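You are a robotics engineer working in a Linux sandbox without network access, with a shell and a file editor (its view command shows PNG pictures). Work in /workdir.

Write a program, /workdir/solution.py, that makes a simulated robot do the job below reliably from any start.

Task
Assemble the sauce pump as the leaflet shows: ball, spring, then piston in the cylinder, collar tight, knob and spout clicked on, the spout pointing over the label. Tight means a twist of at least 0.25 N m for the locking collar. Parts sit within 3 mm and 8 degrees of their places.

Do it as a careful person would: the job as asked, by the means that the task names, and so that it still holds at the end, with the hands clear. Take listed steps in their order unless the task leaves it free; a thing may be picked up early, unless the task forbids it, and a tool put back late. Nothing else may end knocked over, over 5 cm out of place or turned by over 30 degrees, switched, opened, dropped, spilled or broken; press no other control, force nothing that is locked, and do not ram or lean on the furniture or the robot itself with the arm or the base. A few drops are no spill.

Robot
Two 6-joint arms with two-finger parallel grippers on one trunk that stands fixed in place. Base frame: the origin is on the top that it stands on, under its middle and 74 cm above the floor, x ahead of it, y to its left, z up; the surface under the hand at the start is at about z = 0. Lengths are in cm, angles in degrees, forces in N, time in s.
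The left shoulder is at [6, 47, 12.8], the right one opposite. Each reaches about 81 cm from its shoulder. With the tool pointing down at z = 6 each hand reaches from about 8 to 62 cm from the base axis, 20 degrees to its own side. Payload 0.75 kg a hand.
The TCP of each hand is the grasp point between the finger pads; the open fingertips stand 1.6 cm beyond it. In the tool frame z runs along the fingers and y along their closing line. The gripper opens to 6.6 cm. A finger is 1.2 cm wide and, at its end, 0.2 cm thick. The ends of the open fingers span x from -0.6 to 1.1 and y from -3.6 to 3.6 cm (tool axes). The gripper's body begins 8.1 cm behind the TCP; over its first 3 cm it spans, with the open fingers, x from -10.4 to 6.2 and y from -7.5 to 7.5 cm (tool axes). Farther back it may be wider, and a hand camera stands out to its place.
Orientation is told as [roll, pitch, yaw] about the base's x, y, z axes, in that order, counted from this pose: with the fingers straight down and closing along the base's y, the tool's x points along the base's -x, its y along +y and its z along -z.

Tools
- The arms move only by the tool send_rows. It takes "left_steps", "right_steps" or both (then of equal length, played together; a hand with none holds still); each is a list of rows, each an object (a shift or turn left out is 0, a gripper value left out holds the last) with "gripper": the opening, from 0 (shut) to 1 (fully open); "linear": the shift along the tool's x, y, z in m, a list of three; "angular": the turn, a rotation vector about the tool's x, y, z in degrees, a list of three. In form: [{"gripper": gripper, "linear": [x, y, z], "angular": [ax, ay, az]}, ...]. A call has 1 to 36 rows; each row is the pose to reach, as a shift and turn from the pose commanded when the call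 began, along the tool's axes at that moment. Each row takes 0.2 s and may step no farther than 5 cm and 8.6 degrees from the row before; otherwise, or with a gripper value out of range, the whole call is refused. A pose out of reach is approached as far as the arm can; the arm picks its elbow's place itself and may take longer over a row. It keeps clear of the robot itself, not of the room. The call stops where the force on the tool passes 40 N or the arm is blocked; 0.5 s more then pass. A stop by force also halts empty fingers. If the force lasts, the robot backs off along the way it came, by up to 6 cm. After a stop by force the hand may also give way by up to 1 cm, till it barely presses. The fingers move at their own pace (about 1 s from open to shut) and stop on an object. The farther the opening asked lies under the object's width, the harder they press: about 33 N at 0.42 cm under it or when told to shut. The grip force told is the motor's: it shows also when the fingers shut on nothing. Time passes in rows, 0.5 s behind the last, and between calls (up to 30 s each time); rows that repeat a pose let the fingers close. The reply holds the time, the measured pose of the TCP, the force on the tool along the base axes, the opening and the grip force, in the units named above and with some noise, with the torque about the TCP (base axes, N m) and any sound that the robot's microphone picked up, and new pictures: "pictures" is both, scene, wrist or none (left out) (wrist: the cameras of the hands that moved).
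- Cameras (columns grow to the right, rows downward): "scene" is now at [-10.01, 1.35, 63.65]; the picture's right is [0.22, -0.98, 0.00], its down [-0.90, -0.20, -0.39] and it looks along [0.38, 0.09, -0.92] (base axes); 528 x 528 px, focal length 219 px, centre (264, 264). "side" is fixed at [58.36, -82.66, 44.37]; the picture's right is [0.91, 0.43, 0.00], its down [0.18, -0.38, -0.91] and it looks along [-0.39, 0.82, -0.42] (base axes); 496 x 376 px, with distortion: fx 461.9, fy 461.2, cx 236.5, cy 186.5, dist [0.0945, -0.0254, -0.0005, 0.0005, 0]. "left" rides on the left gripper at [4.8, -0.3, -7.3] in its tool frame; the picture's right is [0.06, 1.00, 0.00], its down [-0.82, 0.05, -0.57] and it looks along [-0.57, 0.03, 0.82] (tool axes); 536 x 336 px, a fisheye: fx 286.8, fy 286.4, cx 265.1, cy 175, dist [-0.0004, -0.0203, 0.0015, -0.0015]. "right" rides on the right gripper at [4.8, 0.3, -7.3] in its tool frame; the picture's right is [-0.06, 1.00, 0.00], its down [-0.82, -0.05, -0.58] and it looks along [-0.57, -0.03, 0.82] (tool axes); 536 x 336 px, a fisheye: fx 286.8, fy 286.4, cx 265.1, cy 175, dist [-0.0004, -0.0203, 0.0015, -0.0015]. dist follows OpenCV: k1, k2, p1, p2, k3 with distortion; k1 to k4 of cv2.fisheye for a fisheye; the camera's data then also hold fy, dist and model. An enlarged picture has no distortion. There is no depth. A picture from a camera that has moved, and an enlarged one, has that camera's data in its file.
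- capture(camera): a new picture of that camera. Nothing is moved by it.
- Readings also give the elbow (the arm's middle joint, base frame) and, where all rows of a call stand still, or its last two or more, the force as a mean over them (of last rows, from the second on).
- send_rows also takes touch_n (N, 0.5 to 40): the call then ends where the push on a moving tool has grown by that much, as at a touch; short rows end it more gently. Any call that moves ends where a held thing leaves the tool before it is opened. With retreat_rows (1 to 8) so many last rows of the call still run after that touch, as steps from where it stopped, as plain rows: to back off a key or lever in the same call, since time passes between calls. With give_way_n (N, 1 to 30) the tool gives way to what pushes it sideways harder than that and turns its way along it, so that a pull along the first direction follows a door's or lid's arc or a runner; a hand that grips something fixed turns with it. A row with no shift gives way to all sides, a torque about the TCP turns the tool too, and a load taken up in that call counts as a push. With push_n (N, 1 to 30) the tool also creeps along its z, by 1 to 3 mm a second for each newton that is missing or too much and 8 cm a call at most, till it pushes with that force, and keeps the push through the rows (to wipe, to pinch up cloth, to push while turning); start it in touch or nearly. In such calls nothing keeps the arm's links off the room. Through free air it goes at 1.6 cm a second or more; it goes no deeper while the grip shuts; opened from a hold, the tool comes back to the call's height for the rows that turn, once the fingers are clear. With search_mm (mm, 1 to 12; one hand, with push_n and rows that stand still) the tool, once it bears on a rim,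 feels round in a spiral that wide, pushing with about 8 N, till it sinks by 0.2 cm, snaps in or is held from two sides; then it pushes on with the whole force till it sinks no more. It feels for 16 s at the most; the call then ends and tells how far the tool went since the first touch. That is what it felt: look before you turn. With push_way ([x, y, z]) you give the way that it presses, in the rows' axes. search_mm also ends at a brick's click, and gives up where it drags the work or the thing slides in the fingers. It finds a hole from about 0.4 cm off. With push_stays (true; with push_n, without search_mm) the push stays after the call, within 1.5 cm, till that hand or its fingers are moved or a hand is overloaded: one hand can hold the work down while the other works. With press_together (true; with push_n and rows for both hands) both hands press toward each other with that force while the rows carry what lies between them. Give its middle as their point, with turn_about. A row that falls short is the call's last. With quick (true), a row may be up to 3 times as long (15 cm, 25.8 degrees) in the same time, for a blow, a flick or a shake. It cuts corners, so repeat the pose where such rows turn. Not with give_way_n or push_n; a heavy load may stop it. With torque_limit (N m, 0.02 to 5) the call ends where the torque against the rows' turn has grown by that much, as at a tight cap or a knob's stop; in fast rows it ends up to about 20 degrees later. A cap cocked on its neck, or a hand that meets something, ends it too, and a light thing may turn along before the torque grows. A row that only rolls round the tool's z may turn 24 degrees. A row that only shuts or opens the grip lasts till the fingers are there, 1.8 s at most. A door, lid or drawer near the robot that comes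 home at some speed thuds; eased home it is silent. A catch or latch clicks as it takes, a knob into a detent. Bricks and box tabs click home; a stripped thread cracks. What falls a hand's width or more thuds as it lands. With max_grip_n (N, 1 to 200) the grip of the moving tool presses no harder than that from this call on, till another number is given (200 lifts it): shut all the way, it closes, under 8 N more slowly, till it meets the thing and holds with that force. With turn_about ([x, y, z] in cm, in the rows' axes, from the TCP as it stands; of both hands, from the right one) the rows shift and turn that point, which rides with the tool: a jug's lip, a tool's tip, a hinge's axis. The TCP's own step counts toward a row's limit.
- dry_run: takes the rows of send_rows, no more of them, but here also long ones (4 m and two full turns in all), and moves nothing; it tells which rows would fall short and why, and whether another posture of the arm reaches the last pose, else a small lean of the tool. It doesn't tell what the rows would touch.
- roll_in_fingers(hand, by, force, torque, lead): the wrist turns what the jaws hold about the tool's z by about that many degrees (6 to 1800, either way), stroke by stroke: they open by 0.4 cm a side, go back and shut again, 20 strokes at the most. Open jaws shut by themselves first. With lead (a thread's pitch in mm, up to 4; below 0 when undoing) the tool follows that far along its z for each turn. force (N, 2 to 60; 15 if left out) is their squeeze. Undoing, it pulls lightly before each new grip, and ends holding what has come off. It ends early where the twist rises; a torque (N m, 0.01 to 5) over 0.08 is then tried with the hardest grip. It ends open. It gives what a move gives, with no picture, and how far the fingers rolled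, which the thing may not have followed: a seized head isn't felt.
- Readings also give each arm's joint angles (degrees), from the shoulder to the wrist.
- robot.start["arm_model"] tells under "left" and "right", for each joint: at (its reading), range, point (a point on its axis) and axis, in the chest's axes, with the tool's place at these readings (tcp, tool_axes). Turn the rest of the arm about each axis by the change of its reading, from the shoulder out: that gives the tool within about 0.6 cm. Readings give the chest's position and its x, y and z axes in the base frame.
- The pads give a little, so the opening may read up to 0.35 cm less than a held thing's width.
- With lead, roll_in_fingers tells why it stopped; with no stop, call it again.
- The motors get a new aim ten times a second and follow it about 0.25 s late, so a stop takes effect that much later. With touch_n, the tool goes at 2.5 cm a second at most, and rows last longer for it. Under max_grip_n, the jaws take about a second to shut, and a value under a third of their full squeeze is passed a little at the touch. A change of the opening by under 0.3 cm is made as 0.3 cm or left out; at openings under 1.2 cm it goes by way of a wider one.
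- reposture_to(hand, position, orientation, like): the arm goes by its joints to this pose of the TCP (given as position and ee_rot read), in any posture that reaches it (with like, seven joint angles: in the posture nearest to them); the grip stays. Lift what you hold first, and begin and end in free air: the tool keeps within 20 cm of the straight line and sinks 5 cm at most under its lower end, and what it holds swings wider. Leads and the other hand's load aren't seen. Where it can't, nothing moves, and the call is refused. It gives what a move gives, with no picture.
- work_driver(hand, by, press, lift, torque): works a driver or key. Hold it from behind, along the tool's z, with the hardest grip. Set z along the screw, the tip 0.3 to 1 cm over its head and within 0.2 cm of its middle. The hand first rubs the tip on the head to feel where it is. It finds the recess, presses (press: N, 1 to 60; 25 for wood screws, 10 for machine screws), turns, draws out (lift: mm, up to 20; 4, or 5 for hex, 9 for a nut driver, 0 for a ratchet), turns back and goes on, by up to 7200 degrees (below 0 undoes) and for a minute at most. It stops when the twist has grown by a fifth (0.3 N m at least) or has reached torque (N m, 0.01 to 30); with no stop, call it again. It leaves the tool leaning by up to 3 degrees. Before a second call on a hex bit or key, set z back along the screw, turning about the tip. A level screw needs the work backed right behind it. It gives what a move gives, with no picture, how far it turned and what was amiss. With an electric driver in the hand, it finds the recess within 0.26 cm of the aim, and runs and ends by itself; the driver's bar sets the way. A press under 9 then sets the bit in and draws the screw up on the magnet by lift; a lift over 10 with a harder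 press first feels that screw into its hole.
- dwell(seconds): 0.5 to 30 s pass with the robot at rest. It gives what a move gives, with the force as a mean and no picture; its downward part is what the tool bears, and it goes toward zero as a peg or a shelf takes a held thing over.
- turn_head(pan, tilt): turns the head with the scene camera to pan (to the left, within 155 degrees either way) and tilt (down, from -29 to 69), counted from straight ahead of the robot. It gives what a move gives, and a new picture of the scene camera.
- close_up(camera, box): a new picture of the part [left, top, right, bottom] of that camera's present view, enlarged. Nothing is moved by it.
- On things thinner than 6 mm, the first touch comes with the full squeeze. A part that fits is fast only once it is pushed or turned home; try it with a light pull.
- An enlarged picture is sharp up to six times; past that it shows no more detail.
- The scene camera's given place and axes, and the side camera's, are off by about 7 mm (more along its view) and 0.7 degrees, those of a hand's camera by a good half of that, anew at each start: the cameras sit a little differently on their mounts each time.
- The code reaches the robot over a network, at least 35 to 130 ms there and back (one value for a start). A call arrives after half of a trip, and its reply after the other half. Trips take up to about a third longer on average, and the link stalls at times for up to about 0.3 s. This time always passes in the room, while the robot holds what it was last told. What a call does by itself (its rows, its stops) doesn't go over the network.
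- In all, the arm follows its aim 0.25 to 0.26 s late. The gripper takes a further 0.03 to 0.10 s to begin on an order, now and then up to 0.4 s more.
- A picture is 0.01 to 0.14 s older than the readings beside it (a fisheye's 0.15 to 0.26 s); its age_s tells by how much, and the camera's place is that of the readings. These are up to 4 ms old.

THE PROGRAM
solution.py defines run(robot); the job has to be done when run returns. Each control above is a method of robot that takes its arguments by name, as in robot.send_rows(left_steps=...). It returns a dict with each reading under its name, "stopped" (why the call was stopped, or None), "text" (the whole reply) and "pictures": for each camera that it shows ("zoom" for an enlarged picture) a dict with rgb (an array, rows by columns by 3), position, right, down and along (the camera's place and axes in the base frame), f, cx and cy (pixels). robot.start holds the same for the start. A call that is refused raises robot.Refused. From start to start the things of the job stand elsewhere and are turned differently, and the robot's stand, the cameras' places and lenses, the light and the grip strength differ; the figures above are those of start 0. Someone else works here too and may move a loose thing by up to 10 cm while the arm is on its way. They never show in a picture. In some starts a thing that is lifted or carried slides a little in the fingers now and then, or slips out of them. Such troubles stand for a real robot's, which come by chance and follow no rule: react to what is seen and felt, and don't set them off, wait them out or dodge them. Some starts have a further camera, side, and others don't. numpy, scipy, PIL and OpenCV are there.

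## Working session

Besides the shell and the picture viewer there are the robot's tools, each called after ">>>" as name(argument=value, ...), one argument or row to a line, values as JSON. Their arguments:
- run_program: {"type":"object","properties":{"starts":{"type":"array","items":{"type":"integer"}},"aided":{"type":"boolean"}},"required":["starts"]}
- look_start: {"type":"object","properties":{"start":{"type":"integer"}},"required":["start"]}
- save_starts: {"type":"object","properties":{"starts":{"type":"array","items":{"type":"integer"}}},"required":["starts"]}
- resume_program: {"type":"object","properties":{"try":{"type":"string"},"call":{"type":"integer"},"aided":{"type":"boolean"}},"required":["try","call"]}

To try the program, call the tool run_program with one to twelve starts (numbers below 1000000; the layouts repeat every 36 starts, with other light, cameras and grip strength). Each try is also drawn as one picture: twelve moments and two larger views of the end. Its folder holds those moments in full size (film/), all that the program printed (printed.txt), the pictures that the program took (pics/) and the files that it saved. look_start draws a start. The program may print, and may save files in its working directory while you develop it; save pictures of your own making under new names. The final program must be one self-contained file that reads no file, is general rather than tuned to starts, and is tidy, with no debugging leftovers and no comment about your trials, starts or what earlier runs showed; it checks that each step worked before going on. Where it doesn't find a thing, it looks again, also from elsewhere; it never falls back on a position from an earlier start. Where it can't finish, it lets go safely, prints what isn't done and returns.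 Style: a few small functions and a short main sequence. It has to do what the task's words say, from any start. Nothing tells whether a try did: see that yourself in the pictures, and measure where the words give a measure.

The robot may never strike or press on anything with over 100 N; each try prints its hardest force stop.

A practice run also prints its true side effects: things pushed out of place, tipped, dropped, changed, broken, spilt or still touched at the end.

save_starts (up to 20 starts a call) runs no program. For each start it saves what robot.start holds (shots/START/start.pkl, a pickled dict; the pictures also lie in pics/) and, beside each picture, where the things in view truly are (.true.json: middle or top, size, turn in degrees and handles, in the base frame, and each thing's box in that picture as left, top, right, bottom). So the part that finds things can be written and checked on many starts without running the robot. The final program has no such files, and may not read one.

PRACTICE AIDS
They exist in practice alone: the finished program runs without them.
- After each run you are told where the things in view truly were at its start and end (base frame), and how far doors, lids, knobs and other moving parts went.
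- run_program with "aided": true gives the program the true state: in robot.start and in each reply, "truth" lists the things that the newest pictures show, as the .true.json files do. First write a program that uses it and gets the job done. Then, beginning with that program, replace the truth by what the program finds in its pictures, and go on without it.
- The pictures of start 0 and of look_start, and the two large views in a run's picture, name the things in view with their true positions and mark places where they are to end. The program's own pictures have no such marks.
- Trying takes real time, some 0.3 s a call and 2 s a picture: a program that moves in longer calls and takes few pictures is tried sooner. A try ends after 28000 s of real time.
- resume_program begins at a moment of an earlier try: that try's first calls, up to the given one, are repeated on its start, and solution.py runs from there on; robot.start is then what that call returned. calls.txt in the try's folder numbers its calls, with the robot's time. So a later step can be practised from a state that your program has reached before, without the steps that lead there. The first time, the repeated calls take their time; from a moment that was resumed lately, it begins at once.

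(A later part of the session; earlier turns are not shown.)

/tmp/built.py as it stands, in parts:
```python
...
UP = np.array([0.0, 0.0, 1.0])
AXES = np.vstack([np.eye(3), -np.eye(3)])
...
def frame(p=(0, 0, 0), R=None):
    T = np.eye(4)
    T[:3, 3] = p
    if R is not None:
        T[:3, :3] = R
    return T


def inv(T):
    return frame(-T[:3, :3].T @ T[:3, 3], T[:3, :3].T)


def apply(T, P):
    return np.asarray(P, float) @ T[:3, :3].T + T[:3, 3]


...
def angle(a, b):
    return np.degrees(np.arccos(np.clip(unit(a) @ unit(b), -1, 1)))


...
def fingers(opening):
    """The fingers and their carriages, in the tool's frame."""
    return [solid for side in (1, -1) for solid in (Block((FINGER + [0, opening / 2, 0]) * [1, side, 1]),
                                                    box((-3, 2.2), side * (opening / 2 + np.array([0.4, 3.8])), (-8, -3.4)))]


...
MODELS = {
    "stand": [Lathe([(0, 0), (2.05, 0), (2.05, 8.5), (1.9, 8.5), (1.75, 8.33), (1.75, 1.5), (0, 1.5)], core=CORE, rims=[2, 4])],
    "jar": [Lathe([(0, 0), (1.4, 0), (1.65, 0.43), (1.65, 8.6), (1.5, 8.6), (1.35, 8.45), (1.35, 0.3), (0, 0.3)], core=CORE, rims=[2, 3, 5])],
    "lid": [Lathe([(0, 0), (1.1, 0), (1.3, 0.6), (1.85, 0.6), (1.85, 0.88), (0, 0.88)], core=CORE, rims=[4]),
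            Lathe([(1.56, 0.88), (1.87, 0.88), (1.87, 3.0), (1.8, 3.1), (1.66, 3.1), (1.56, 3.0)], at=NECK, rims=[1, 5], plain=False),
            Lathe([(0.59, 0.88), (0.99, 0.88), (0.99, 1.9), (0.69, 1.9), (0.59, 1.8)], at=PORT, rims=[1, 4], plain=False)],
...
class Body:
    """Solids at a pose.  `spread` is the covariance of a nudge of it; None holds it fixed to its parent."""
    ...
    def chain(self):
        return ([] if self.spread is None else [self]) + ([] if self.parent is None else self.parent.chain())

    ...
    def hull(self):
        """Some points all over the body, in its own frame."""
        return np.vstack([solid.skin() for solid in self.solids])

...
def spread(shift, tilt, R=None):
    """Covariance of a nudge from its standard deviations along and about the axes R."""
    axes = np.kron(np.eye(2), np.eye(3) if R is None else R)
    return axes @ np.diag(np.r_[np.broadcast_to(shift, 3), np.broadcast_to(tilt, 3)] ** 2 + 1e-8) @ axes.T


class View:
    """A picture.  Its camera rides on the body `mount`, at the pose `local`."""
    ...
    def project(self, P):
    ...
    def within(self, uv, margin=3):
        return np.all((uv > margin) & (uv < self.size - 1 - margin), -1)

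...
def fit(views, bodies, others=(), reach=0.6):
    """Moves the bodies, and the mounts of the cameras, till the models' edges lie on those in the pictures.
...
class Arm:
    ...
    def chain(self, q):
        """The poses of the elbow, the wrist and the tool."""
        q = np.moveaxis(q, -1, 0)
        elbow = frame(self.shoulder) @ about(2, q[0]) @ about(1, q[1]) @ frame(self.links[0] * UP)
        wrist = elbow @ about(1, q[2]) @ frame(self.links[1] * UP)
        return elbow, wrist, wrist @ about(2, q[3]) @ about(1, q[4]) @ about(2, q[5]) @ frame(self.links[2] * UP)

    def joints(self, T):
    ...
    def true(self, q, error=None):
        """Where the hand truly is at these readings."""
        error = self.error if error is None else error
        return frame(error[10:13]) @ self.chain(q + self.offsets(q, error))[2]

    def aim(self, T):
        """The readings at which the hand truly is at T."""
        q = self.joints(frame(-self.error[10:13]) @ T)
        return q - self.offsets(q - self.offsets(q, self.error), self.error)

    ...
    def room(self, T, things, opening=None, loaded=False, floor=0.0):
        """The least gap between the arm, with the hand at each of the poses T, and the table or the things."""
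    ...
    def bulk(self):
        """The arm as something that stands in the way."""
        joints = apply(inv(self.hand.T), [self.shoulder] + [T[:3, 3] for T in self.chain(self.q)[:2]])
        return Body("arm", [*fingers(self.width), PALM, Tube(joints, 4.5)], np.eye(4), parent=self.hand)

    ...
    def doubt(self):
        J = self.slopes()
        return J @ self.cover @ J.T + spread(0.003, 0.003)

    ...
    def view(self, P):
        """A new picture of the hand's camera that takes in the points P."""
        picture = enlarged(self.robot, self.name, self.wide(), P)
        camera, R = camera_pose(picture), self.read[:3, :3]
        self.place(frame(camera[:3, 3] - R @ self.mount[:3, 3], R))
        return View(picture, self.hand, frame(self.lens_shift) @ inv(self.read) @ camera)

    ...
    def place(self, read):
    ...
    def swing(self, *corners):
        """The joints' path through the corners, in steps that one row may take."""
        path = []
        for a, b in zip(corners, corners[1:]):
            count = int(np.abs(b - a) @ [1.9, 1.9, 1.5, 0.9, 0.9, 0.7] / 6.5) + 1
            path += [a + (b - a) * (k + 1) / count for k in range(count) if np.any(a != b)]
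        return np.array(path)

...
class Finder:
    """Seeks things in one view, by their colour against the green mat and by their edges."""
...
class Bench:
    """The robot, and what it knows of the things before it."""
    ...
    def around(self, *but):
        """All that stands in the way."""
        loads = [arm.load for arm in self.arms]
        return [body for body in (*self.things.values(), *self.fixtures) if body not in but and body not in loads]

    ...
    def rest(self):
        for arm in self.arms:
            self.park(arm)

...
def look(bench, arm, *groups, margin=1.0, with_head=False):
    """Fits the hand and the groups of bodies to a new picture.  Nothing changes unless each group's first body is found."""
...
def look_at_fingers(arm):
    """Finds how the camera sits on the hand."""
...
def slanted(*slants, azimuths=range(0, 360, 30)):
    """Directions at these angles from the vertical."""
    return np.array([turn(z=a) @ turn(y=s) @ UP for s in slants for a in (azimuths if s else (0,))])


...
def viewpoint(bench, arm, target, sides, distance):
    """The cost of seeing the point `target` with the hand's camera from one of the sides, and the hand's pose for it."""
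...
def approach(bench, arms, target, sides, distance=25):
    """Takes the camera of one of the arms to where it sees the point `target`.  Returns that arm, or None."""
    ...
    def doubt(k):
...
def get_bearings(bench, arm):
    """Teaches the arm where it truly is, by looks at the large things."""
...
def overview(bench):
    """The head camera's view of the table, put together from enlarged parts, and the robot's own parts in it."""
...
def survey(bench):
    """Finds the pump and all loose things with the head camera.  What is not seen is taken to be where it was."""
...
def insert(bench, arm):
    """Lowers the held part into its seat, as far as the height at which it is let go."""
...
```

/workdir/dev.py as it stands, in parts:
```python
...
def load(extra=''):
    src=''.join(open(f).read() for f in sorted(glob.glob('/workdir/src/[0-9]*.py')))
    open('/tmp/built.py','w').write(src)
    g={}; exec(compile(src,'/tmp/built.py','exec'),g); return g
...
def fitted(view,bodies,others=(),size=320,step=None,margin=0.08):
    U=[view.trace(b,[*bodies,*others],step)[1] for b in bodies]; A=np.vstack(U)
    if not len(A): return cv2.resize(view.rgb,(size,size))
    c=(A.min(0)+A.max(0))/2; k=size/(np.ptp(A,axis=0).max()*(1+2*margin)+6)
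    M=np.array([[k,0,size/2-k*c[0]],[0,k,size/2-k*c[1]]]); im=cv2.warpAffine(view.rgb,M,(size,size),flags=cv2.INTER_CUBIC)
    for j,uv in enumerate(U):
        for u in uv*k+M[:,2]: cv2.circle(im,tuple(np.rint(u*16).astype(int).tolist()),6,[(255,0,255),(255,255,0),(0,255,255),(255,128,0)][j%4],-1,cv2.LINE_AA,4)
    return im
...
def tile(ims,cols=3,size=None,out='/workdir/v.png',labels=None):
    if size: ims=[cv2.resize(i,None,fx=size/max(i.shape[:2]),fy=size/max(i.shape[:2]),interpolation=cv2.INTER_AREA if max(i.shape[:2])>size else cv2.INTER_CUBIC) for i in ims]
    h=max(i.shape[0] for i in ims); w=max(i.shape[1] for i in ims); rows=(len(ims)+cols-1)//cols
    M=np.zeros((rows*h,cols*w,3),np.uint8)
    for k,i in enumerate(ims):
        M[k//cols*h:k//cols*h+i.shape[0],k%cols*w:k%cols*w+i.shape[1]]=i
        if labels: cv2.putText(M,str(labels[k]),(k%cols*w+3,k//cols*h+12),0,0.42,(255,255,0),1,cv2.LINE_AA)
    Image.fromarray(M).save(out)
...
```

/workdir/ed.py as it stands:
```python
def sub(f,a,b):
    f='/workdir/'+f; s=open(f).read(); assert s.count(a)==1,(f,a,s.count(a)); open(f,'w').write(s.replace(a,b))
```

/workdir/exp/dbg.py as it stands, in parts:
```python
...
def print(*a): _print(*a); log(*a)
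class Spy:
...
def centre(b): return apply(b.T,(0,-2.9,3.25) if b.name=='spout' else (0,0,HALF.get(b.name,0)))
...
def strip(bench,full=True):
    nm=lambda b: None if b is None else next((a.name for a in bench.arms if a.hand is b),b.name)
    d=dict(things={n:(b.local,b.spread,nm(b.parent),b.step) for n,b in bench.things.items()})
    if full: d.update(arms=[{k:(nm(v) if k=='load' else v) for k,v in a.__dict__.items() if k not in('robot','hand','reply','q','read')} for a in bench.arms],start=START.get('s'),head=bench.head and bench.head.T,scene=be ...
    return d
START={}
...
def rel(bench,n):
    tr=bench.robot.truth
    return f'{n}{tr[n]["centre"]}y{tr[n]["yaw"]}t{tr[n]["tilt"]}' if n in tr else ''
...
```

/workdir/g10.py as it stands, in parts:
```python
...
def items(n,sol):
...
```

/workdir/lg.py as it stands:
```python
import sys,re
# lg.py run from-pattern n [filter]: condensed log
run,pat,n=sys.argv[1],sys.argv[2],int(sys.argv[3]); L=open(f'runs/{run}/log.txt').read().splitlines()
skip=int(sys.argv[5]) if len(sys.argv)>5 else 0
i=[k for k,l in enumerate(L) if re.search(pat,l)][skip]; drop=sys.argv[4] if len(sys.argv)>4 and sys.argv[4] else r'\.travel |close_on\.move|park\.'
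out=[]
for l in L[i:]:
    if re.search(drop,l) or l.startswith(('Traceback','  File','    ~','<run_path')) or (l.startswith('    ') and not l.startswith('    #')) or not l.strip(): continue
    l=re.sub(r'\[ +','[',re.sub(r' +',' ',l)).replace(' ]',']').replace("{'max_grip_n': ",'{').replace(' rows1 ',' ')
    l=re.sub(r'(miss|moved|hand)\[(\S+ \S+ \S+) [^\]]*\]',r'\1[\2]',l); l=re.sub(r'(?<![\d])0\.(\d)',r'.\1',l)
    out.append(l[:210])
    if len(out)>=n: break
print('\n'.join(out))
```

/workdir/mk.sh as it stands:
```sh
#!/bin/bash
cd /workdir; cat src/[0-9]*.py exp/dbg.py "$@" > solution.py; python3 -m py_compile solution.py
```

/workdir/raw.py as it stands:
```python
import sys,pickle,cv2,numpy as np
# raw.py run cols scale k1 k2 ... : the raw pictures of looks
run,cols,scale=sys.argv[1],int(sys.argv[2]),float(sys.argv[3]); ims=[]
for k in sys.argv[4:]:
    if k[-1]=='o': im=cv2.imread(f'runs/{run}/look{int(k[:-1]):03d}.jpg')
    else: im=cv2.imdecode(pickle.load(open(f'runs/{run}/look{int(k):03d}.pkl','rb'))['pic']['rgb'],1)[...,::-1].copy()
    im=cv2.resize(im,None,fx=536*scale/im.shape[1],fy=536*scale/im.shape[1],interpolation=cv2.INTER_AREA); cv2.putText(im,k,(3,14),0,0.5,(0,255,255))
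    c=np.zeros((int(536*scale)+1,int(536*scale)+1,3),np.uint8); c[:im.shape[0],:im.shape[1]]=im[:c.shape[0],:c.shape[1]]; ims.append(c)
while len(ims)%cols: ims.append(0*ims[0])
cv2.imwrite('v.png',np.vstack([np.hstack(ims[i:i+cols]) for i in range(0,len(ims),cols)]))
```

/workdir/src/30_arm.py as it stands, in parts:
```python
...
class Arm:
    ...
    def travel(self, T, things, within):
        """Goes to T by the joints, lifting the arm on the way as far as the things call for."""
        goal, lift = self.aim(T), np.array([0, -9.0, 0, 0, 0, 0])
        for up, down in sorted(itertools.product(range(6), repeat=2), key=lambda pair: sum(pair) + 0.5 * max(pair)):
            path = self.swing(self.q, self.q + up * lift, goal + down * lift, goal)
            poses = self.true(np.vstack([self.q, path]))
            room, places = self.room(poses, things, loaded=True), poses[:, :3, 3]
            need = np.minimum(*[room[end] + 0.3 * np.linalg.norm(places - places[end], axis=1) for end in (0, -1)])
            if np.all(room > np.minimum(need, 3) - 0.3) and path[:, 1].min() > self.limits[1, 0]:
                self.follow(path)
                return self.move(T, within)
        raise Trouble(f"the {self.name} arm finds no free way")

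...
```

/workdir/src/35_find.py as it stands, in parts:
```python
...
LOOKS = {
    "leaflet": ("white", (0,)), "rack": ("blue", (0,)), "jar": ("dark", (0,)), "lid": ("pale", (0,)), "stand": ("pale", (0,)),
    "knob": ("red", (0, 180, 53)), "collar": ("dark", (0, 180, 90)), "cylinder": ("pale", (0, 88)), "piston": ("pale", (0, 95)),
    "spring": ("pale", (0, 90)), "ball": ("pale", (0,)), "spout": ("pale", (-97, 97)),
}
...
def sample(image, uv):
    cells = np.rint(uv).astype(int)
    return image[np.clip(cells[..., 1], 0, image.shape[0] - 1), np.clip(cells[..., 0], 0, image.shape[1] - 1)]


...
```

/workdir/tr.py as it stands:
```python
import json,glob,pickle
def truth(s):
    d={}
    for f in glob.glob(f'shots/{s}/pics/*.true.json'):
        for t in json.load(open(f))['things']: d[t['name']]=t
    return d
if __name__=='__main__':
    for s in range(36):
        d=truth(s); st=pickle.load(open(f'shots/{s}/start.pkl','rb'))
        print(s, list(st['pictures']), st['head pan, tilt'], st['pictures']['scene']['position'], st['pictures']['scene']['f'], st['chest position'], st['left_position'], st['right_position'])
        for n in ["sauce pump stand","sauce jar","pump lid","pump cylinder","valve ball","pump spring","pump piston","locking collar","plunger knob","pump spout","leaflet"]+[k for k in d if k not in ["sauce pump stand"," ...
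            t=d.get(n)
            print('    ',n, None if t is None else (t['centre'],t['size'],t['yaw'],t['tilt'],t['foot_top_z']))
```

```bash
cd /workdir; cat > ck.py <<'E'
# offline bench from a run's checkpoint
from dev import *
class R: Refused=RuntimeError
def bench_at(run,tag,call=None):
    d=pickle.load(open(f'runs/{run}/ck_{tag}.pkl','rb')); r=R(); r.start=d['start']; b=Bench(r)
    for n,(T,sp,par,step) in d['things'].items(): b.things[n]=Body(n,MODELS[n],T,sp,step=step)
    lu={**b.things,**{a.name:a.hand for a in b.arms},None:None}
    for n,(T,sp,par,step) in d['things'].items(): b[n].parent=lu[par]
    J=pickle.load(open(f'runs/{run}/joints.pkl','rb'))
    for a,s in zip(b.arms,d['arms']):
        a.__dict__.update(s); a.load=lu[s['load']]; a.q=None
        j=[x for x in J if x['arm']==a.name and x['n']<=call][-1]; a.place(a.chain(j['q'])[2])
    b.head=Body('head',[],d['head']); return b
E
cat > /tmp/t.py <<'E'
import sys; sys.path.insert(0,'/workdir')
from ck import *
b=bench_at('034_start4','put_in_collar',485); a=b.arms[1]; a.width=6.6
c,T=viewpoint(b,a,b['collar'].middle,slanted(35,45),24); print(a.q.round(),a.aim(T).round(),T[:3,3],b.arms[0].q.round())
th=b.around()+[b.arms[0].bulk()]; lift=np.array([0,-9.0,0,0,0,0]); goal=a.aim(T)
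for u in (0,2,4):
    path=a.swing(a.q,a.q+u*lift,goal+u*lift,goal); P=a.true(np.vstack([a.q,path]))
    print(u,path[:,1].min().round(),{t.name:a.room(P,[t],floor=-99).min().round(1) for t in th if a.room(P,[t],floor=-99).min()<4}); print(a.room(P,th).round(1))
E
python3 /tmp/t.py
```

```text
[ 70. -15. 112.  -1.  82. -93.] [ 63. -40. 110.  -1.  90. -55.] [ 13.87 -33.82  27.11] [ 25. -10.  95.  -0.  95. -90.]
0 -40.0 {'collar': np.float64(2.3), 'cylinder': np.float64(3.8), 'piston': np.float64(1.9)}
[ 2.3  2.   1.9  2.1  2.6  3.1  3.8  4.4  5.1  5.8  6.5  7.2  8.   8.7  9.4 10.2]
2 -58.0 {'collar': np.float64(2.3), 'cylinder': np.float64(3.8), 'piston': np.float64(2.2)}
[ 2.3  2.2  2.7  3.5  4.6  5.7  6.9  7.5  8.1  8.7  9.3  9.9 10.6 11.3 11.9 11.9 12.1 12.2 12.3 12.5 12.6 12.8 12.5 12.1 11.8 11.5 11.2 10.2]
4 -76.0 {'collar': np.float64(2.3), 'cylinder': np.float64(3.8), 'piston': np.float64(2.2)}
[ 2.3  2.2  2.8  3.8  5.   6.2  7.5  8.7 10.  11.1 12.1 13.1 13.1 13.2 13.3 13.3 13.4 12.5 12.3 12.6 13.1 13.7 14.2 14.3 14.3 14.4 14.4 14.2 14.  13.2 12.1 12.  12.6
 12.3 11.9 11.6 11.3 10.2]
```

```bash
cd /workdir; python3 - <<'E'
from ed import sub
sub('src/30_arm.py','''        goal, lift = self.aim(T), np.array([0, -9.0, 0, 0, 0, 0])
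        for up, down in sorted(itertools.product(range(6), repeat=2), key=lambda pair: sum(pair) + 0.5 * max(pair)):
            path = self.swing(self.q, self.q + up * lift, goal + down * lift, goal)
''','''        goal, lift = self.aim(T), np.array([0, -9.0, 0, 0, 0, 0])
        lifts = [np.outer(pair, lift) for pair in sorted(itertools.product(range(6), repeat=2), key=lambda pair: sum(pair) + 0.5 * max(pair))]
        detours = np.random.default_rng(0).normal(2 * lift, 12, (300, 2, 6))
        for clearance, (up, down) in (*itertools.product((3, 1.5), lifts), *itertools.product((1.5,), detours)):
            path = self.swing(self.q, *np.clip([self.q + up, goal + down], *(self.limits + [-3, 3]).T), goal)
''')
sub('src/30_arm.py','if np.all(room > np.minimum(need, 3) - 0.3) and path[:, 1].min() > self.limits[1, 0]:','if np.all(room > np.minimum(need, clearance) - 0.3):')
E
python3 lg.py 034_start5 '== put_in_knob' 24 '\.travel |close_on\.move|park\.|lift\.|let_go\.|set_down\.|grip ' | cut -c1-220
```

```text
== put_in_knob True call 558 pics 79 clock 826.9 cpu 77 knob[22.3, 2.5, 18.1]y-4.0t1
 pick spout right hand cost 17.7 w1.06 lean 39 [58. -25. 153. -54. 24. 75.]
 look54 #569 close_on r FAIL hand[.06 -.02 -.03] spout:.20/162[-.56 -.08 1.8]t41/43 rack:.86/143
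Trouble: the spout is not where it was.
 survey # 588 leaflet:.77 rack:.80 stand:.93[-.1 -.6 -0.] spout:.40[-.6 -0. 1.9]
 look55 #594 examine r FAIL hand[.08 .02 .02] spout:.26/132[.82 1.67 1.73]t175/43
 look56 #597 examine r FAIL hand[.02 .03 .01] spout:.31/116[.82 1.67 1.73]t175/43
 pick spout right hand cost 13.6 w1.88 lean 27 [62. 7. 124. -30. 65. 124.]
 look57 #602 close_on r FAIL hand[.08 .04 -.06] spout:.15/160[.82 1.67 1.73]t175/43 rack:.74/173
Trouble: the spout is not where it was.
 survey # 620 leaflet:.78 rack:.80 stand:.93[-.1 -.6 -0.] spout:.40[-.6 -0. 1.9]
 look58 #625 examine r ok hand[.07 .37 .15] spout:.36/75[2.33 .81 3.16]t39/43
 look59 #628 examine r FAIL hand[.02 .02 .03] spout:.25/148[2.33 .81 3.16]t39/43
 pick spout right hand cost 17.0 w1.06 lean 24 [24. 14. 109. 7. 78. 25.]
 look60 #631 close_on r FAIL hand[-.02 .01 .02] spout:.22/144[2.33 .81 3.16]t39/43 rack:.83/104
Trouble: the spout is not where it was.
 survey # 648 leaflet:.77 rack:.80 stand:.93[-.1 -.6 -0.] spout:.41[-.6 -0. 1.9]
 look61 #654 examine r FAIL hand[.03 .02 .01] spout:.32/166[-.01 -.48 -.54]t97/43
 look62 #657 examine r FAIL hand[-.05 -.03 .02] spout:.23/157[-.01 -.48 -.54]t97/43
 pick spout right hand cost 17.0 w1.88 lean 3 [37. -2. 138. -2. 42. 138.]
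 look63 #662 close_on r FAIL hand[.1 0. -.02] spout:.15/170[-.01 -.48 -.54]t97/43 rack:.57/74
Trouble: the spout is not where it was.
 survey # 680 leaflet:.78 rack:.80 stand:.93[-.1 -.6 -0.] spout:.40[-.6 -0. 1.9]
 look64 #685 examine r FAIL hand[.09 .02 -.03] spout:.26/126[.55 .66 1.31]t156/43
```

```bash
cd /workdir; python3 raw.py 034_start5 4 0.7 54o 55o 56o 57o 58o 59o 61o 62o; python3 - <<'E'
import tr
for s in range(36):
    t=tr.truth(s)
    x=t.get('pump spout'); b=t['valve ball']
    if x and (x['tilt']!=97 or x['centre'][2]>1): print(s,x,b['centre'])
E
```

```text
5 {'name': 'pump spout', 'centre': [25.8, -34.4, 1.4], 'size': [1.9, 7.7, 6.5], 'yaw': 113.0, 'tilt': 43, 'foot_top_z': [-3.2, 6.0], 'box': [-34, 24, 1, 82]} [28.5, -28.0, 2.8]
8 {'name': 'pump spout', 'centre': [24.5, -43.0, 4.3], 'size': [1.9, 7.7, 6.5], 'yaw': 178.0, 'tilt': 2, 'foot_top_z': [0.9, 7.7]} [28.5, -28.0, 2.8]
16 {'name': 'pump spout', 'centre': [31.7, -37.7, 2.0], 'size': [1.9, 7.7, 6.5], 'yaw': -19.0, 'tilt': 100, 'foot_top_z': [-1.0, 4.9], 'box': [-41, 43, -11, 94]} [28.5, -28.0, 2.8]
```

View /workdir/v.png

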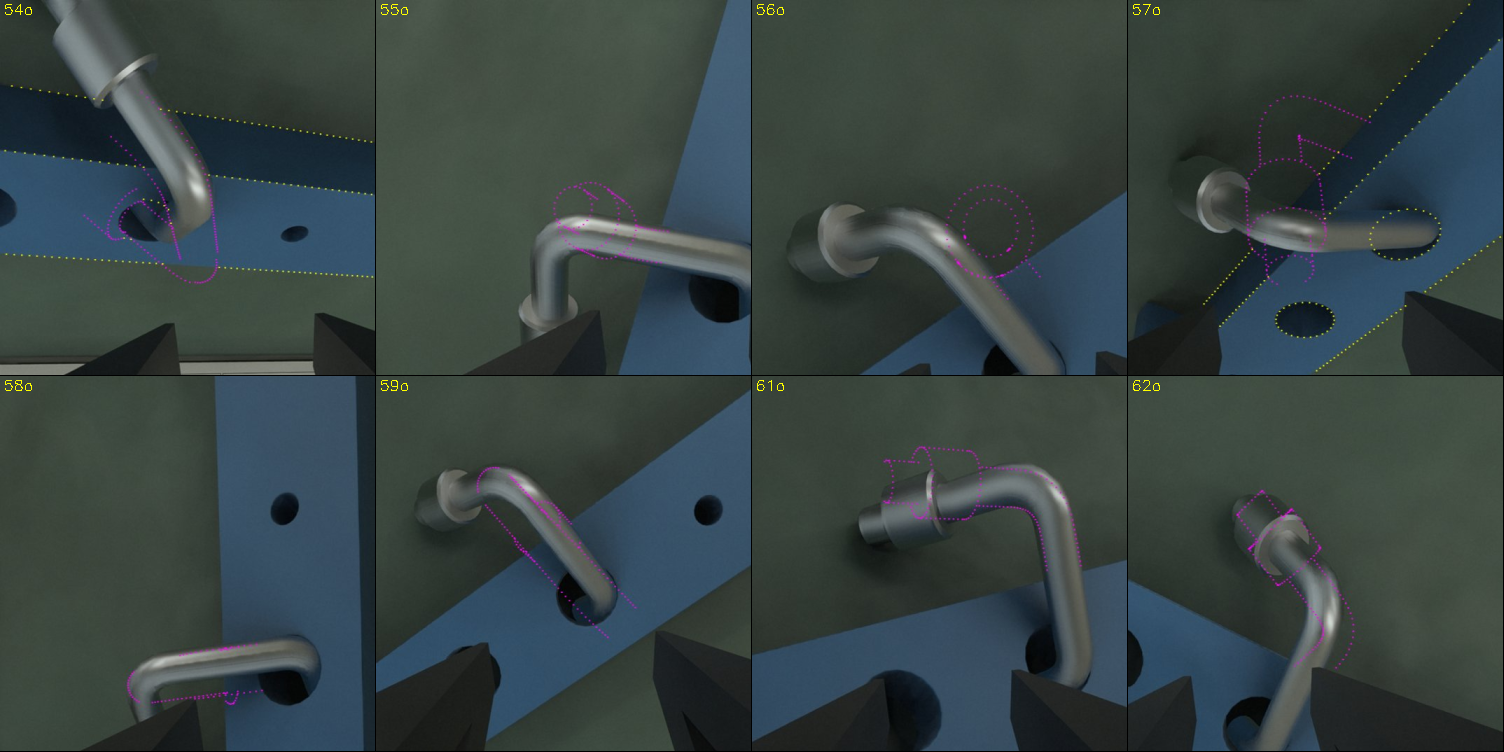

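```bash
cd /workdir; cat > /tmp/e1.py <<'E'
def run(robot):
    robot=Spy(robot); START['s']=robot.start; bench=Bench(robot); survey(bench)
    for arm in bench.arms: look_at_fingers(arm)
    arm=bench.arms[1]; get_bearings(bench,arm); part=bench['spout']; out=[]
    for sides in [slanted(0,15)]+[slanted(35,45,azimuths=range(a-30,a+31,15)) for a in (0,90,180,270)]:
        if approach(bench,[arm],part.middle,sides,22):
            look(bench,arm,[bench['rack']],margin=2)
            v=arm.view(part.middle+9*AXES); out.append(dict(pic=v.picture,local=v.local,hand=arm.hand.T,doubt=arm.doubt(),width=arm.width))
    bench.rest(); f=overview(bench)
    pickle.dump(dict(views=out,head=f.view.picture,bench=strip(bench),truth=robot.truth),open('odd.pkl','wb')); print(len(out),part.score,part.spread[3,3],rel(bench,'spout'),centre(part),angle(part.T[:3,2],UP))
E
./mk.sh /tmp/e1.py
```

```text
(no output)
```

>>> run_program(
  starts=[5,8,16,41,44,52],
  aided=true,
)

```text
start 5: the program ran to its end; ended at 115 s after 60 calls; force stops 0; side effects: none; picture: runs/040_start5/film.png
truly, at the start (base frame, cm): sauce pump stand middle [22.0, 4.6, 4.3], turned -167.0 degrees; sauce jar middle [16.7, -21.2, 4.3], turned 157.0 degrees; pump lid middle [27.3, 24.3, 1.6], turned 114.0 degrees; pump cylinder middle [40.1, -22.4, 5.4], turned 5.0 degrees; valve ball middle [28.5, -28.0, 2.8], turned -90.0 degrees; pump spring middle [12.2, -35.4, 2.4], turned -23.0 degrees; pump piston middle [28.3, -7.3, 3.9], turned -35.0 degrees; locking collar middle [6.5, 32.1, 1.4], turned 85.0 degrees; plunger knob middle [34.6, 43.2, 1.4], turned 30.0 degrees; pump spout middle [25.8, -34.4, 1.4], turned 113.0 degrees; leaflet middle [54.1, -24.8, 13.3], turned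 -88.0 degrees
truly, at the end (base frame, cm): sauce pump stand middle [22.0, 4.6, 4.3], turned -167.0 degrees; sauce jar middle [16.7, -21.2, 4.3], turned 157.0 degrees; pump lid middle [27.3, 24.3, 1.6], turned 114.0 degrees; pump cylinder middle [40.1, -22.4, 5.4], turned 5.0 degrees; valve ball middle [28.5, -28.0, 2.8], turned -90.0 degrees; pump spring middle [12.2, -35.4, 2.4], turned -23.0 degrees; pump piston middle [28.3, -7.3, 3.9], turned -35.0 degrees; locking collar middle [6.5, 32.1, 1.4], turned 85.0 degrees; plunger knob middle [34.6, 43.2, 1.4], turned 30.0 degrees; pump spout middle [25.8, -34.4, 1.4], turned 113.0 degrees; tined rotor middle [31.0, 85.5, 6.1], turned -90.0 degrees; leaflet middle [54.1, -24.8, 13.3], turned -88.0 degrees
5 0.43970016 100.00000001 spout[25.8, -34.4, 1.4]y113.0t43 [ 25.54 -33.89   3.51] 37.28613213626616

start 8: the program ran to its end; ended at 112 s after 58 calls; force stops 0; side effects: none; picture: runs/040_start8/film.png
truly, at the start (base frame, cm): sauce pump stand middle [18.6, -9.7, 4.3], turned -7.0 degrees; sauce jar middle [29.8, 7.0, 4.3], turned -101.0 degrees; pump lid middle [16.7, 25.2, 1.6], turned -111.0 degrees; pump cylinder middle [49.9, -0.3, 5.4], turned 135.0 degrees; valve ball middle [28.5, -28.0, 2.8], turned -90.0 degrees; pump spring middle [35.0, -42.6, 2.4], turned -121.0 degrees; pump piston middle [45.6, -14.0, 3.9], turned -130.0 degrees; locking collar middle [53.1, 21.5, 1.4], turned -87.0 degrees; plunger knob middle [29.1, 19.4, 1.4], turned -171.0 degrees; pump spout middle [24.5, -43.0, 4.3], turned 178.0 degrees; leaflet middle [51.5, -40.7, 13.3], turned -88.0 degrees
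truly, at the end (base frame, cm): sauce pump stand middle [18.6, -9.7, 4.3], turned -7.0 degrees; sauce jar middle [29.8, 7.0, 4.3], turned -101.0 degrees; pump lid middle [16.7, 25.2, 1.6], turned -111.0 degrees; pump cylinder middle [49.9, -0.3, 5.4], turned 135.0 degrees; valve ball middle [28.5, -28.0, 2.8], turned -90.0 degrees; pump spring middle [35.0, -42.6, 2.4], turned -121.0 degrees; pump piston middle [45.6, -14.0, 3.9], turned -130.0 degrees; locking collar middle [53.1, 21.5, 1.4], turned -87.0 degrees; plunger knob middle [29.1, 19.4, 1.4], turned -171.0 degrees; pump spout middle [24.5, -43.0, 4.3], turned 178.0 degrees; leaflet middle [51.5, -40.7, 13.3], turned -88.0 degrees; tined rotor middle [31.0, 85.5, 6.1], turned -90.0 degrees
5 0.3622854 100.00000001 spout[24.5, -43.0, 4.3]y178.0t2 [ 27.07 -45.56   1.48] 33.175727083264356

start 16: the program ran to its end; ended at 109 s after 60 calls; force stops 0; side effects: none; picture: runs/040_start16/film.png
truly, at the start (base frame, cm): sauce pump stand middle [36.6, -10.9, 4.3], turned -28.0 degrees; sauce jar middle [39.8, 12.7, 4.3], turned -131.0 degrees; pump lid middle [15.2, 5.8, 1.6], turned 159.0 degrees; pump cylinder middle [19.3, -36.4, 5.4], turned 114.0 degrees; valve ball middle [28.5, -28.0, 2.8], turned -90.0 degrees; pump spring middle [12.3, -13.4, 2.4], turned 148.0 degrees; pump piston middle [36.6, -23.4, 3.9], turned 44.0 degrees; locking collar middle [22.8, 46.1, 1.4], turned -7.0 degrees; plunger knob middle [29.8, 31.5, 1.4], turned 103.0 degrees; pump spout middle [31.7, -37.7, 2.0], turned -19.0 degrees; leaflet middle [57.9, -32.8, 13.3], turned -95.0 degrees
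truly, at the end (base frame, cm): sauce pump stand middle [36.6, -10.9, 4.3], turned -28.0 degrees; sauce jar middle [39.8, 12.7, 4.3], turned -131.0 degrees; pump lid middle [15.2, 5.8, 1.6], turned 159.0 degrees; pump cylinder middle [19.3, -36.4, 5.4], turned 114.0 degrees; valve ball middle [28.5, -28.0, 2.8], turned -90.0 degrees; pump spring middle [12.3, -13.4, 2.4], turned 148.0 degrees; pump piston middle [36.6, -23.4, 3.9], turned 44.0 degrees; locking collar middle [22.8, 46.1, 1.4], turned -7.0 degrees; plunger knob middle [29.8, 31.5, 1.4], turned 103.0 degrees; pump spout middle [31.7, -37.7, 2.0], turned -19.0 degrees; tined rotor middle [31.0, 85.5, 6.1], turned -90.0 degrees; leaflet middle [57.9, -32.8, 13.3], turned -95.0 degrees
5 0.41561946 0.04000001000000001 spout[31.7, -37.7, 2.0]y-19.0t100 [ 29.56 -38.1    0.87] 96.98846772431904

start 41: the program ran to its end; ended at 130 s after 67 calls; force stops 0; side effects: none; picture: runs/040_start41/film.png
truly, at the start (base frame, cm): sauce pump stand middle [22.0, 4.6, 4.3], turned -167.0 degrees; sauce jar middle [16.7, -21.2, 4.3], turned 157.0 degrees; pump lid middle [27.3, 24.3, 1.6], turned 114.0 degrees; pump cylinder middle [40.1, -22.4, 5.4], turned 5.0 degrees; valve ball middle [28.5, -28.0, 2.8], turned -90.0 degrees; pump spring middle [12.2, -35.4, 2.4], turned -23.0 degrees; pump piston middle [28.3, -7.3, 3.9], turned -35.0 degrees; locking collar middle [6.5, 32.1, 1.4], turned 85.0 degrees; plunger knob middle [34.6, 43.2, 1.4], turned 30.0 degrees; pump spout middle [25.8, -34.4, 1.4], turned 113.0 degrees; leaflet middle [54.1, -24.8, 13.3], turned -88.0 degrees
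truly, at the end (base frame, cm): sauce pump stand middle [22.0, 4.6, 4.3], turned -167.0 degrees; sauce jar middle [16.7, -21.2, 4.3], turned 157.0 degrees; pump lid middle [27.3, 24.3, 1.6], turned 114.0 degrees; pump cylinder middle [40.1, -22.4, 5.4], turned 5.0 degrees; valve ball middle [28.5, -28.0, 2.8], turned -90.0 degrees; pump spring middle [12.2, -35.4, 2.4], turned -23.0 degrees; pump piston middle [28.3, -7.3, 3.9], turned -35.0 degrees; locking collar middle [6.5, 32.1, 1.4], turned 85.0 degrees; plunger knob middle [34.6, 43.2, 1.4], turned 30.0 degrees; pump spout middle [25.8, -34.4, 1.4], turned 113.0 degrees; tined rotor middle [31.0, 85.5, 6.1], turned -90.0 degrees; leaflet middle [54.1, -24.8, 13.3], turned -88.0 degrees
5 0.38374883 100.00000001 spout[25.8, -34.4, 1.4]y113.0t43 [ 24.85 -33.18   3.23] 40.51404885441372

start 44: the program ran to its end; ended at 112 s after 59 calls; force stops 0; side effects: none; picture: runs/040_start44/film.png
truly, at the start (base frame, cm): sauce pump stand middle [18.6, -9.7, 4.3], turned -7.0 degrees; sauce jar middle [29.8, 7.0, 4.3], turned -101.0 degrees; pump lid middle [16.7, 25.2, 1.6], turned -111.0 degrees; pump cylinder middle [49.9, -0.3, 5.4], turned 135.0 degrees; valve ball middle [28.5, -28.0, 2.8], turned -90.0 degrees; pump spring middle [35.0, -42.6, 2.4], turned -121.0 degrees; pump piston middle [45.6, -14.0, 3.9], turned -130.0 degrees; locking collar middle [53.1, 21.5, 1.4], turned -87.0 degrees; plunger knob middle [29.1, 19.4, 1.4], turned -171.0 degrees; pump spout middle [24.5, -43.0, 4.3], turned 178.0 degrees; leaflet middle [51.5, -40.7, 13.3], turned -88.0 degrees
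truly, at the end (base frame, cm): sauce pump stand middle [18.6, -9.7, 4.3], turned -7.0 degrees; sauce jar middle [29.8, 7.0, 4.3], turned -101.0 degrees; pump lid middle [16.7, 25.2, 1.6], turned -111.0 degrees; pump cylinder middle [49.9, -0.3, 5.4], turned 135.0 degrees; valve ball middle [28.5, -28.0, 2.8], turned -90.0 degrees; pump spring middle [35.0, -42.6, 2.4], turned -121.0 degrees; pump piston middle [45.6, -14.0, 3.9], turned -130.0 degrees; locking collar middle [53.1, 21.5, 1.4], turned -87.0 degrees; plunger knob middle [29.1, 19.4, 1.4], turned -171.0 degrees; pump spout middle [24.5, -43.0, 4.3], turned 178.0 degrees; leaflet middle [51.5, -40.7, 13.3], turned -88.0 degrees; tined rotor middle [31.0, 85.5, 6.1], turned -90.0 degrees
5 0.40527993 100.00000001 spout[24.5, -43.0, 4.3]y178.0t2 [ 27.4  -45.35   1.47] 32.959846760582586

start 52: the program ran to its end; ended at 113 s after 59 calls; force stops 0; side effects: none; picture: runs/040_start52/film.png
truly, at the start (base frame, cm): sauce pump stand middle [36.6, -10.9, 4.3], turned -28.0 degrees; sauce jar middle [39.8, 12.7, 4.3], turned -131.0 degrees; pump lid middle [15.2, 5.8, 1.6], turned 159.0 degrees; pump cylinder middle [19.3, -36.4, 5.4], turned 114.0 degrees; valve ball middle [28.5, -28.0, 2.8], turned -90.0 degrees; pump spring middle [12.3, -13.4, 2.4], turned 148.0 degrees; pump piston middle [36.6, -23.4, 3.9], turned 44.0 degrees; locking collar middle [22.8, 46.1, 1.4], turned -7.0 degrees; plunger knob middle [29.8, 31.5, 1.4], turned 103.0 degrees; pump spout middle [31.7, -37.6, 2.0], turned -19.0 degrees; leaflet middle [57.9, -32.7, 13.3], turned -95.0 degrees
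truly, at the end (base frame, cm): sauce pump stand middle [36.6, -10.9, 4.3], turned -28.0 degrees; sauce jar middle [39.8, 12.7, 4.3], turned -131.0 degrees; pump lid middle [15.2, 5.8, 1.6], turned 159.0 degrees; pump cylinder middle [19.3, -36.4, 5.4], turned 114.0 degrees; valve ball middle [28.5, -28.0, 2.8], turned -90.0 degrees; pump spring middle [12.3, -13.4, 2.4], turned 148.0 degrees; pump piston middle [36.6, -23.4, 3.9], turned 44.0 degrees; locking collar middle [22.8, 46.1, 1.4], turned -7.0 degrees; plunger knob middle [29.8, 31.5, 1.4], turned 103.0 degrees; pump spout middle [31.7, -37.6, 2.0], turned -19.0 degrees; tined rotor middle [31.0, 85.5, 6.1], turned -90.0 degrees; leaflet middle [57.9, -32.7, 13.3], turned -95.0 degrees
5 0.46505874 0.04000001000000001 spout[31.7, -37.6, 2.0]y-19.0t100 [ 32.79 -37.71   0.87] 97.097781144963
```

```bash
cd /workdir; cat > odd.py <<'E'
from dev import *
def loadodd(s):
    d=pickle.load(open(f'runs/040_start{s}/odd.pkl','rb'))
    things={n:Body(n,MODELS[n],T,sp,step=st) for n,(T,sp,par,st) in d['bench']['things'].items()}
    views=[View(v['pic'],Body('hand',fingers(v['width']),v['hand'],v['doubt']),v['local']) for v in d['views']]
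    return d,things,views
if __name__=='__main__':
    out=[]
    for s in (5,8,16):
        d,things,views=loadodd(s); known=[b for n,b in things.items() if n!='spout']
        F=[Finder(v,known+[v.mount]) for v in views]
        out+=[cv2.resize(v.rgb,(300,200)) for v in views]+[cv2.resize(np.dstack([f.paints['pale'],f.paints['pale'],np.maximum(f.paints['pale'],f.paints['dark'])])*255,(300,200)).astype(np.uint8) for f in F]
        print([v.rgb.shape for v in views])
    tile(out,5)
E
OMP_NUM_THREADS=1 python3 odd.py
```

```text
[(536, 536, 3), (536, 536, 3), (536, 536, 3), (536, 536, 3), (536, 536, 3)]
[(536, 536, 3), (536, 536, 3), (536, 536, 3), (536, 536, 3), (536, 536, 3)]
[(536, 536, 3), (536, 536, 3), (536, 536, 3), (536, 536, 3), (536, 536, 3)]
```

View /workdir/v.png

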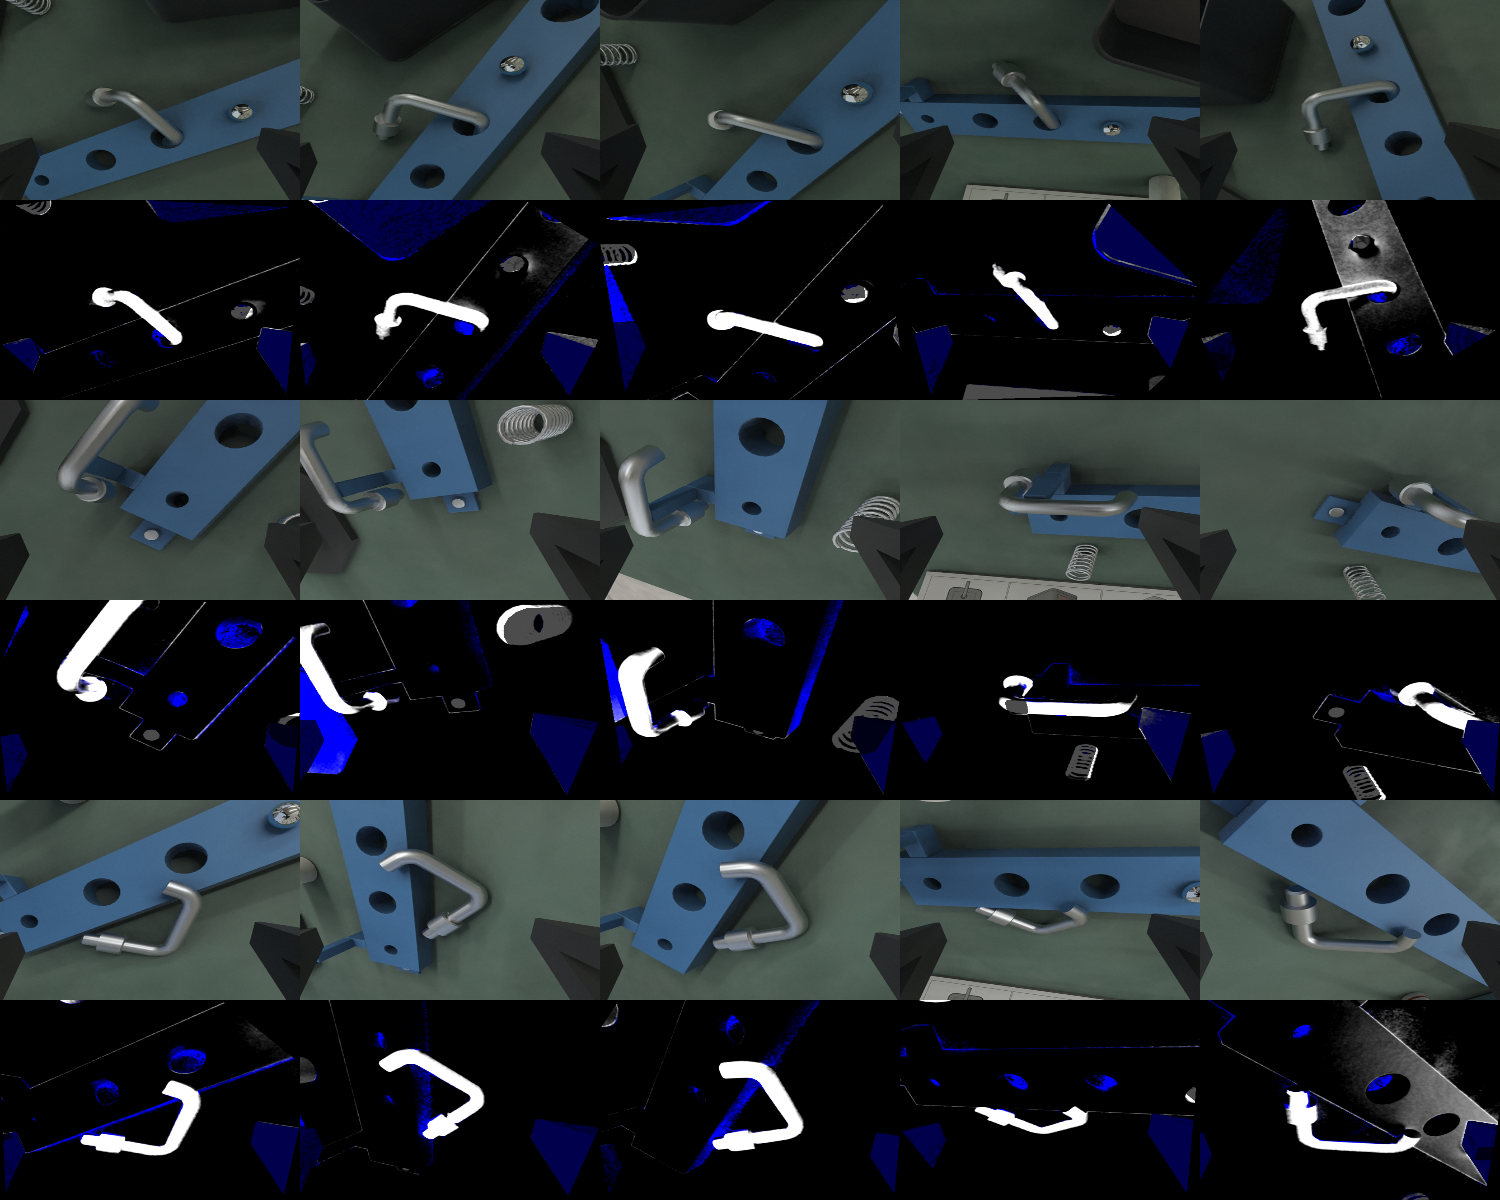

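```bash
cd /workdir; cat >> src/35_find.py <<'E'


def carve(finders, body):
    """Moves the body, from somewhere near, to the pose in which its colour covers it best in all the finders' views."""
    cell, low, rng = 0.25, body.middle * [1, 1, 0] - [11, 11, 0.5], np.random.default_rng(0)
    cells = low + cell * np.moveaxis(np.indices((88, 88, 48)), 0, -1)
    outside = np.zeros(cells.shape[:3])
    for finder in finders:
        view, mask = finder.view, (finder.paints[LOOKS[body.name][0]] > 0.6).astype(np.uint8)
        apart = cv2.distanceTransform(1 - cv2.morphologyEx(mask, cv2.MORPH_OPEN, np.ones((3, 3), np.uint8)), cv2.DIST_L2, 3)
        uv = view.project(cells)
        outside += np.where(view.within(uv), np.minimum(sample(apart, uv) * np.linalg.norm(cells - view.eye, axis=-1) / view.picture["f"], 1), 0.5)
    middle, outside = apply(inv(body.T), body.middle), np.pad(outside, 1, constant_values=len(finders))
    P, R = body.hull()[::3] - middle, Rotation.random(20000, random_state=0)
    p = rng.choice(cells.reshape(-1, 3)[np.argsort(outside[1:-1, 1:-1, 1:-1].ravel())[:600]], len(R)) - R.apply(rng.choice(P, len(R)))
    for scale in np.geomspace(1, 0.05, 25):
        i = np.clip(np.rint((P @ R.inv().as_matrix() + p[:, None] - low) / cell).astype(int) + 1, 0, np.array(outside.shape) - 1)
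        best = np.argsort(outside[i[..., 0], i[..., 1], i[..., 2]].mean(1))[:300].repeat(12)
        jolt = rng.normal(0, scale, (len(best), 6)) * (np.arange(len(best)) % 12 > 0)[:, None]
        R, p = Rotation.from_rotvec(0.2 * jolt[:, :3]) * R[best], p[best] + 0.5 * jolt[:, 3:]
    body.T = frame(p[0], R[0].as_matrix()) @ frame(-middle)
E
cat > odd2.py <<'E'
from odd import *
import time
out=[]
for s in (5,41,8,44,16,52):
  for pick in ((0,1,2,3,4),(0,1,3),(0,2,4),(0,1,2)):
    d,things,views=loadodd(s); known=[b for n,b in things.items() if n!='spout']; views=[views[k] for k in pick]; t0=time.process_time()
    F=[Finder(v,known+[v.mount]) for v in views]; b=things['spout']; carve(F,b); t=d['truth']['spout']; e=lambda: f"{(apply(b.T,(0,-2.9,3.25))-t['centre']).round(1)} t{angle(b.T[:3,2],UP):.0f}/{t['tilt']}"
    o=e(); b.spread=spread(0.3,5); fit(views,[b],[things['rack']]); print(s,pick,o,'->',e(),round(b.match,2),round(time.process_time()-t0,1))
    if len(pick)==5 and s<36: out+=[fitted(v,[b],[things['rack']],260) for v in views]
tile(out,5)
E
OMP_NUM_THREADS=1 python3 odd2.py
```

```text
5 (0, 1, 2, 3, 4) [ 0.3 -0.4  0.2] t37/43 -> [ 0.3 -0.6 -0.2] t42/43 0.54 1.0
5 (0, 1, 3) [ 0.3 -0.5  0.1] t39/43 -> [ 0.3 -0.7 -0.2] t43/43 0.53 0.7
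5 (0, 2, 4) [ 0.3 -0.4  0. ] t32/43 -> [ 0.3 -0.6 -0.3] t42/43 0.54 0.6
5 (0, 1, 2) [ 0.3 -0.4  0.2] t35/43 -> [ 0.3 -0.6 -0.2] t42/43 0.54 0.6
41 (0, 1, 2, 3, 4) [-0.3  0.6  0.1] t36/43 -> [-0.3  0.4 -0.3] t42/43 0.46 0.9
41 (0, 1, 3) [-0.2  0.5  0. ] t38/43 -> [-0.2  0.4 -0.2] t42/43 0.45 0.7
41 (0, 2, 4) [-0.3  0.7  0.1] t29/43 -> [-0.2  0.6 -0.2] t38/43 0.42 0.6
41 (0, 1, 2) [-0.3  0.8  0. ] t34/43 -> [-0.2  0.5 -0.2] t42/43 0.46 0.6
8 (0, 1, 2, 3, 4) [-0.2  0.2  0.4] t14/2 -> [-0.2  0.1 -0. ] t5/2 0.5 0.9
8 (0, 1, 3) [-0.1  0.   0.2] t10/2 -> [-0.1  0.1 -0.1] t2/2 0.72 0.7
8 (0, 2, 4) [0.4 0.6 0.7] t16/2 -> [0.3 0.5 1. ] t14/2 0.27 0.7
8 (0, 1, 2) [-0.2  0.   0.6] t19/2 -> [-0.6  0.   0.3] t20/2 0.43 0.7
44 (0, 1, 2, 3, 4) [0.2 0.1 0.2] t16/2 -> [ 0.1  0.2 -0. ] t2/2 0.58 1.0
44 (0, 1, 3) [0.2 0.2 0.4] t13/2 -> [-0.   0.2  0. ] t8/2 0.46 0.6
44 (0, 2, 4) [0.2 0.1 0.2] t15/2 -> [0.2 0.2 0. ] t2/2 0.6 0.7
44 (0, 1, 2) [0.2 0.2 0.7] t21/2 -> [-0.2 -0.1  0.4] t20/2 0.4 0.7
16 (0, 1, 2, 3, 4) [-1.3 -0.5  0.2] t101/100 -> [-1.4 -0.5 -0.1] t101/100 0.57 1.0
16 (0, 1, 3) [-1.3 -0.5  0.2] t100/100 -> [-1.3 -0.5 -0.2] t101/100 0.52 0.7
16 (0, 2, 4) [-1.4 -0.4  0.3] t102/100 -> [-1.3 -0.4 -0.1] t101/100 0.58 0.7
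16 (0, 1, 2) [-1.3 -0.3 -0.3] t77/100 -> [-1.4 -0.5 -0.2] t99/100 0.52 0.7
52 (0, 1, 2, 3, 4) [ 1.4 -0.3  0.5] t105/100 -> [ 1.4 -0.2 -0.1] t101/100 0.6 1.0
52 (0, 1, 3) [ 1.4 -0.2  0.5] t104/100 -> [ 1.4 -0.2 -0.1] t101/100 0.58 0.7
52 (0, 2, 4) [ 1.3 -0.1  0.4] t102/100 -> [ 1.4 -0.1 -0. ] t100/100 0.61 0.7
52 (0, 1, 2) [ 1.2 -0.2 -0. ] t89/100 -> [ 1.2 -0.2 -0.1] t99/100 0.6 0.7
```

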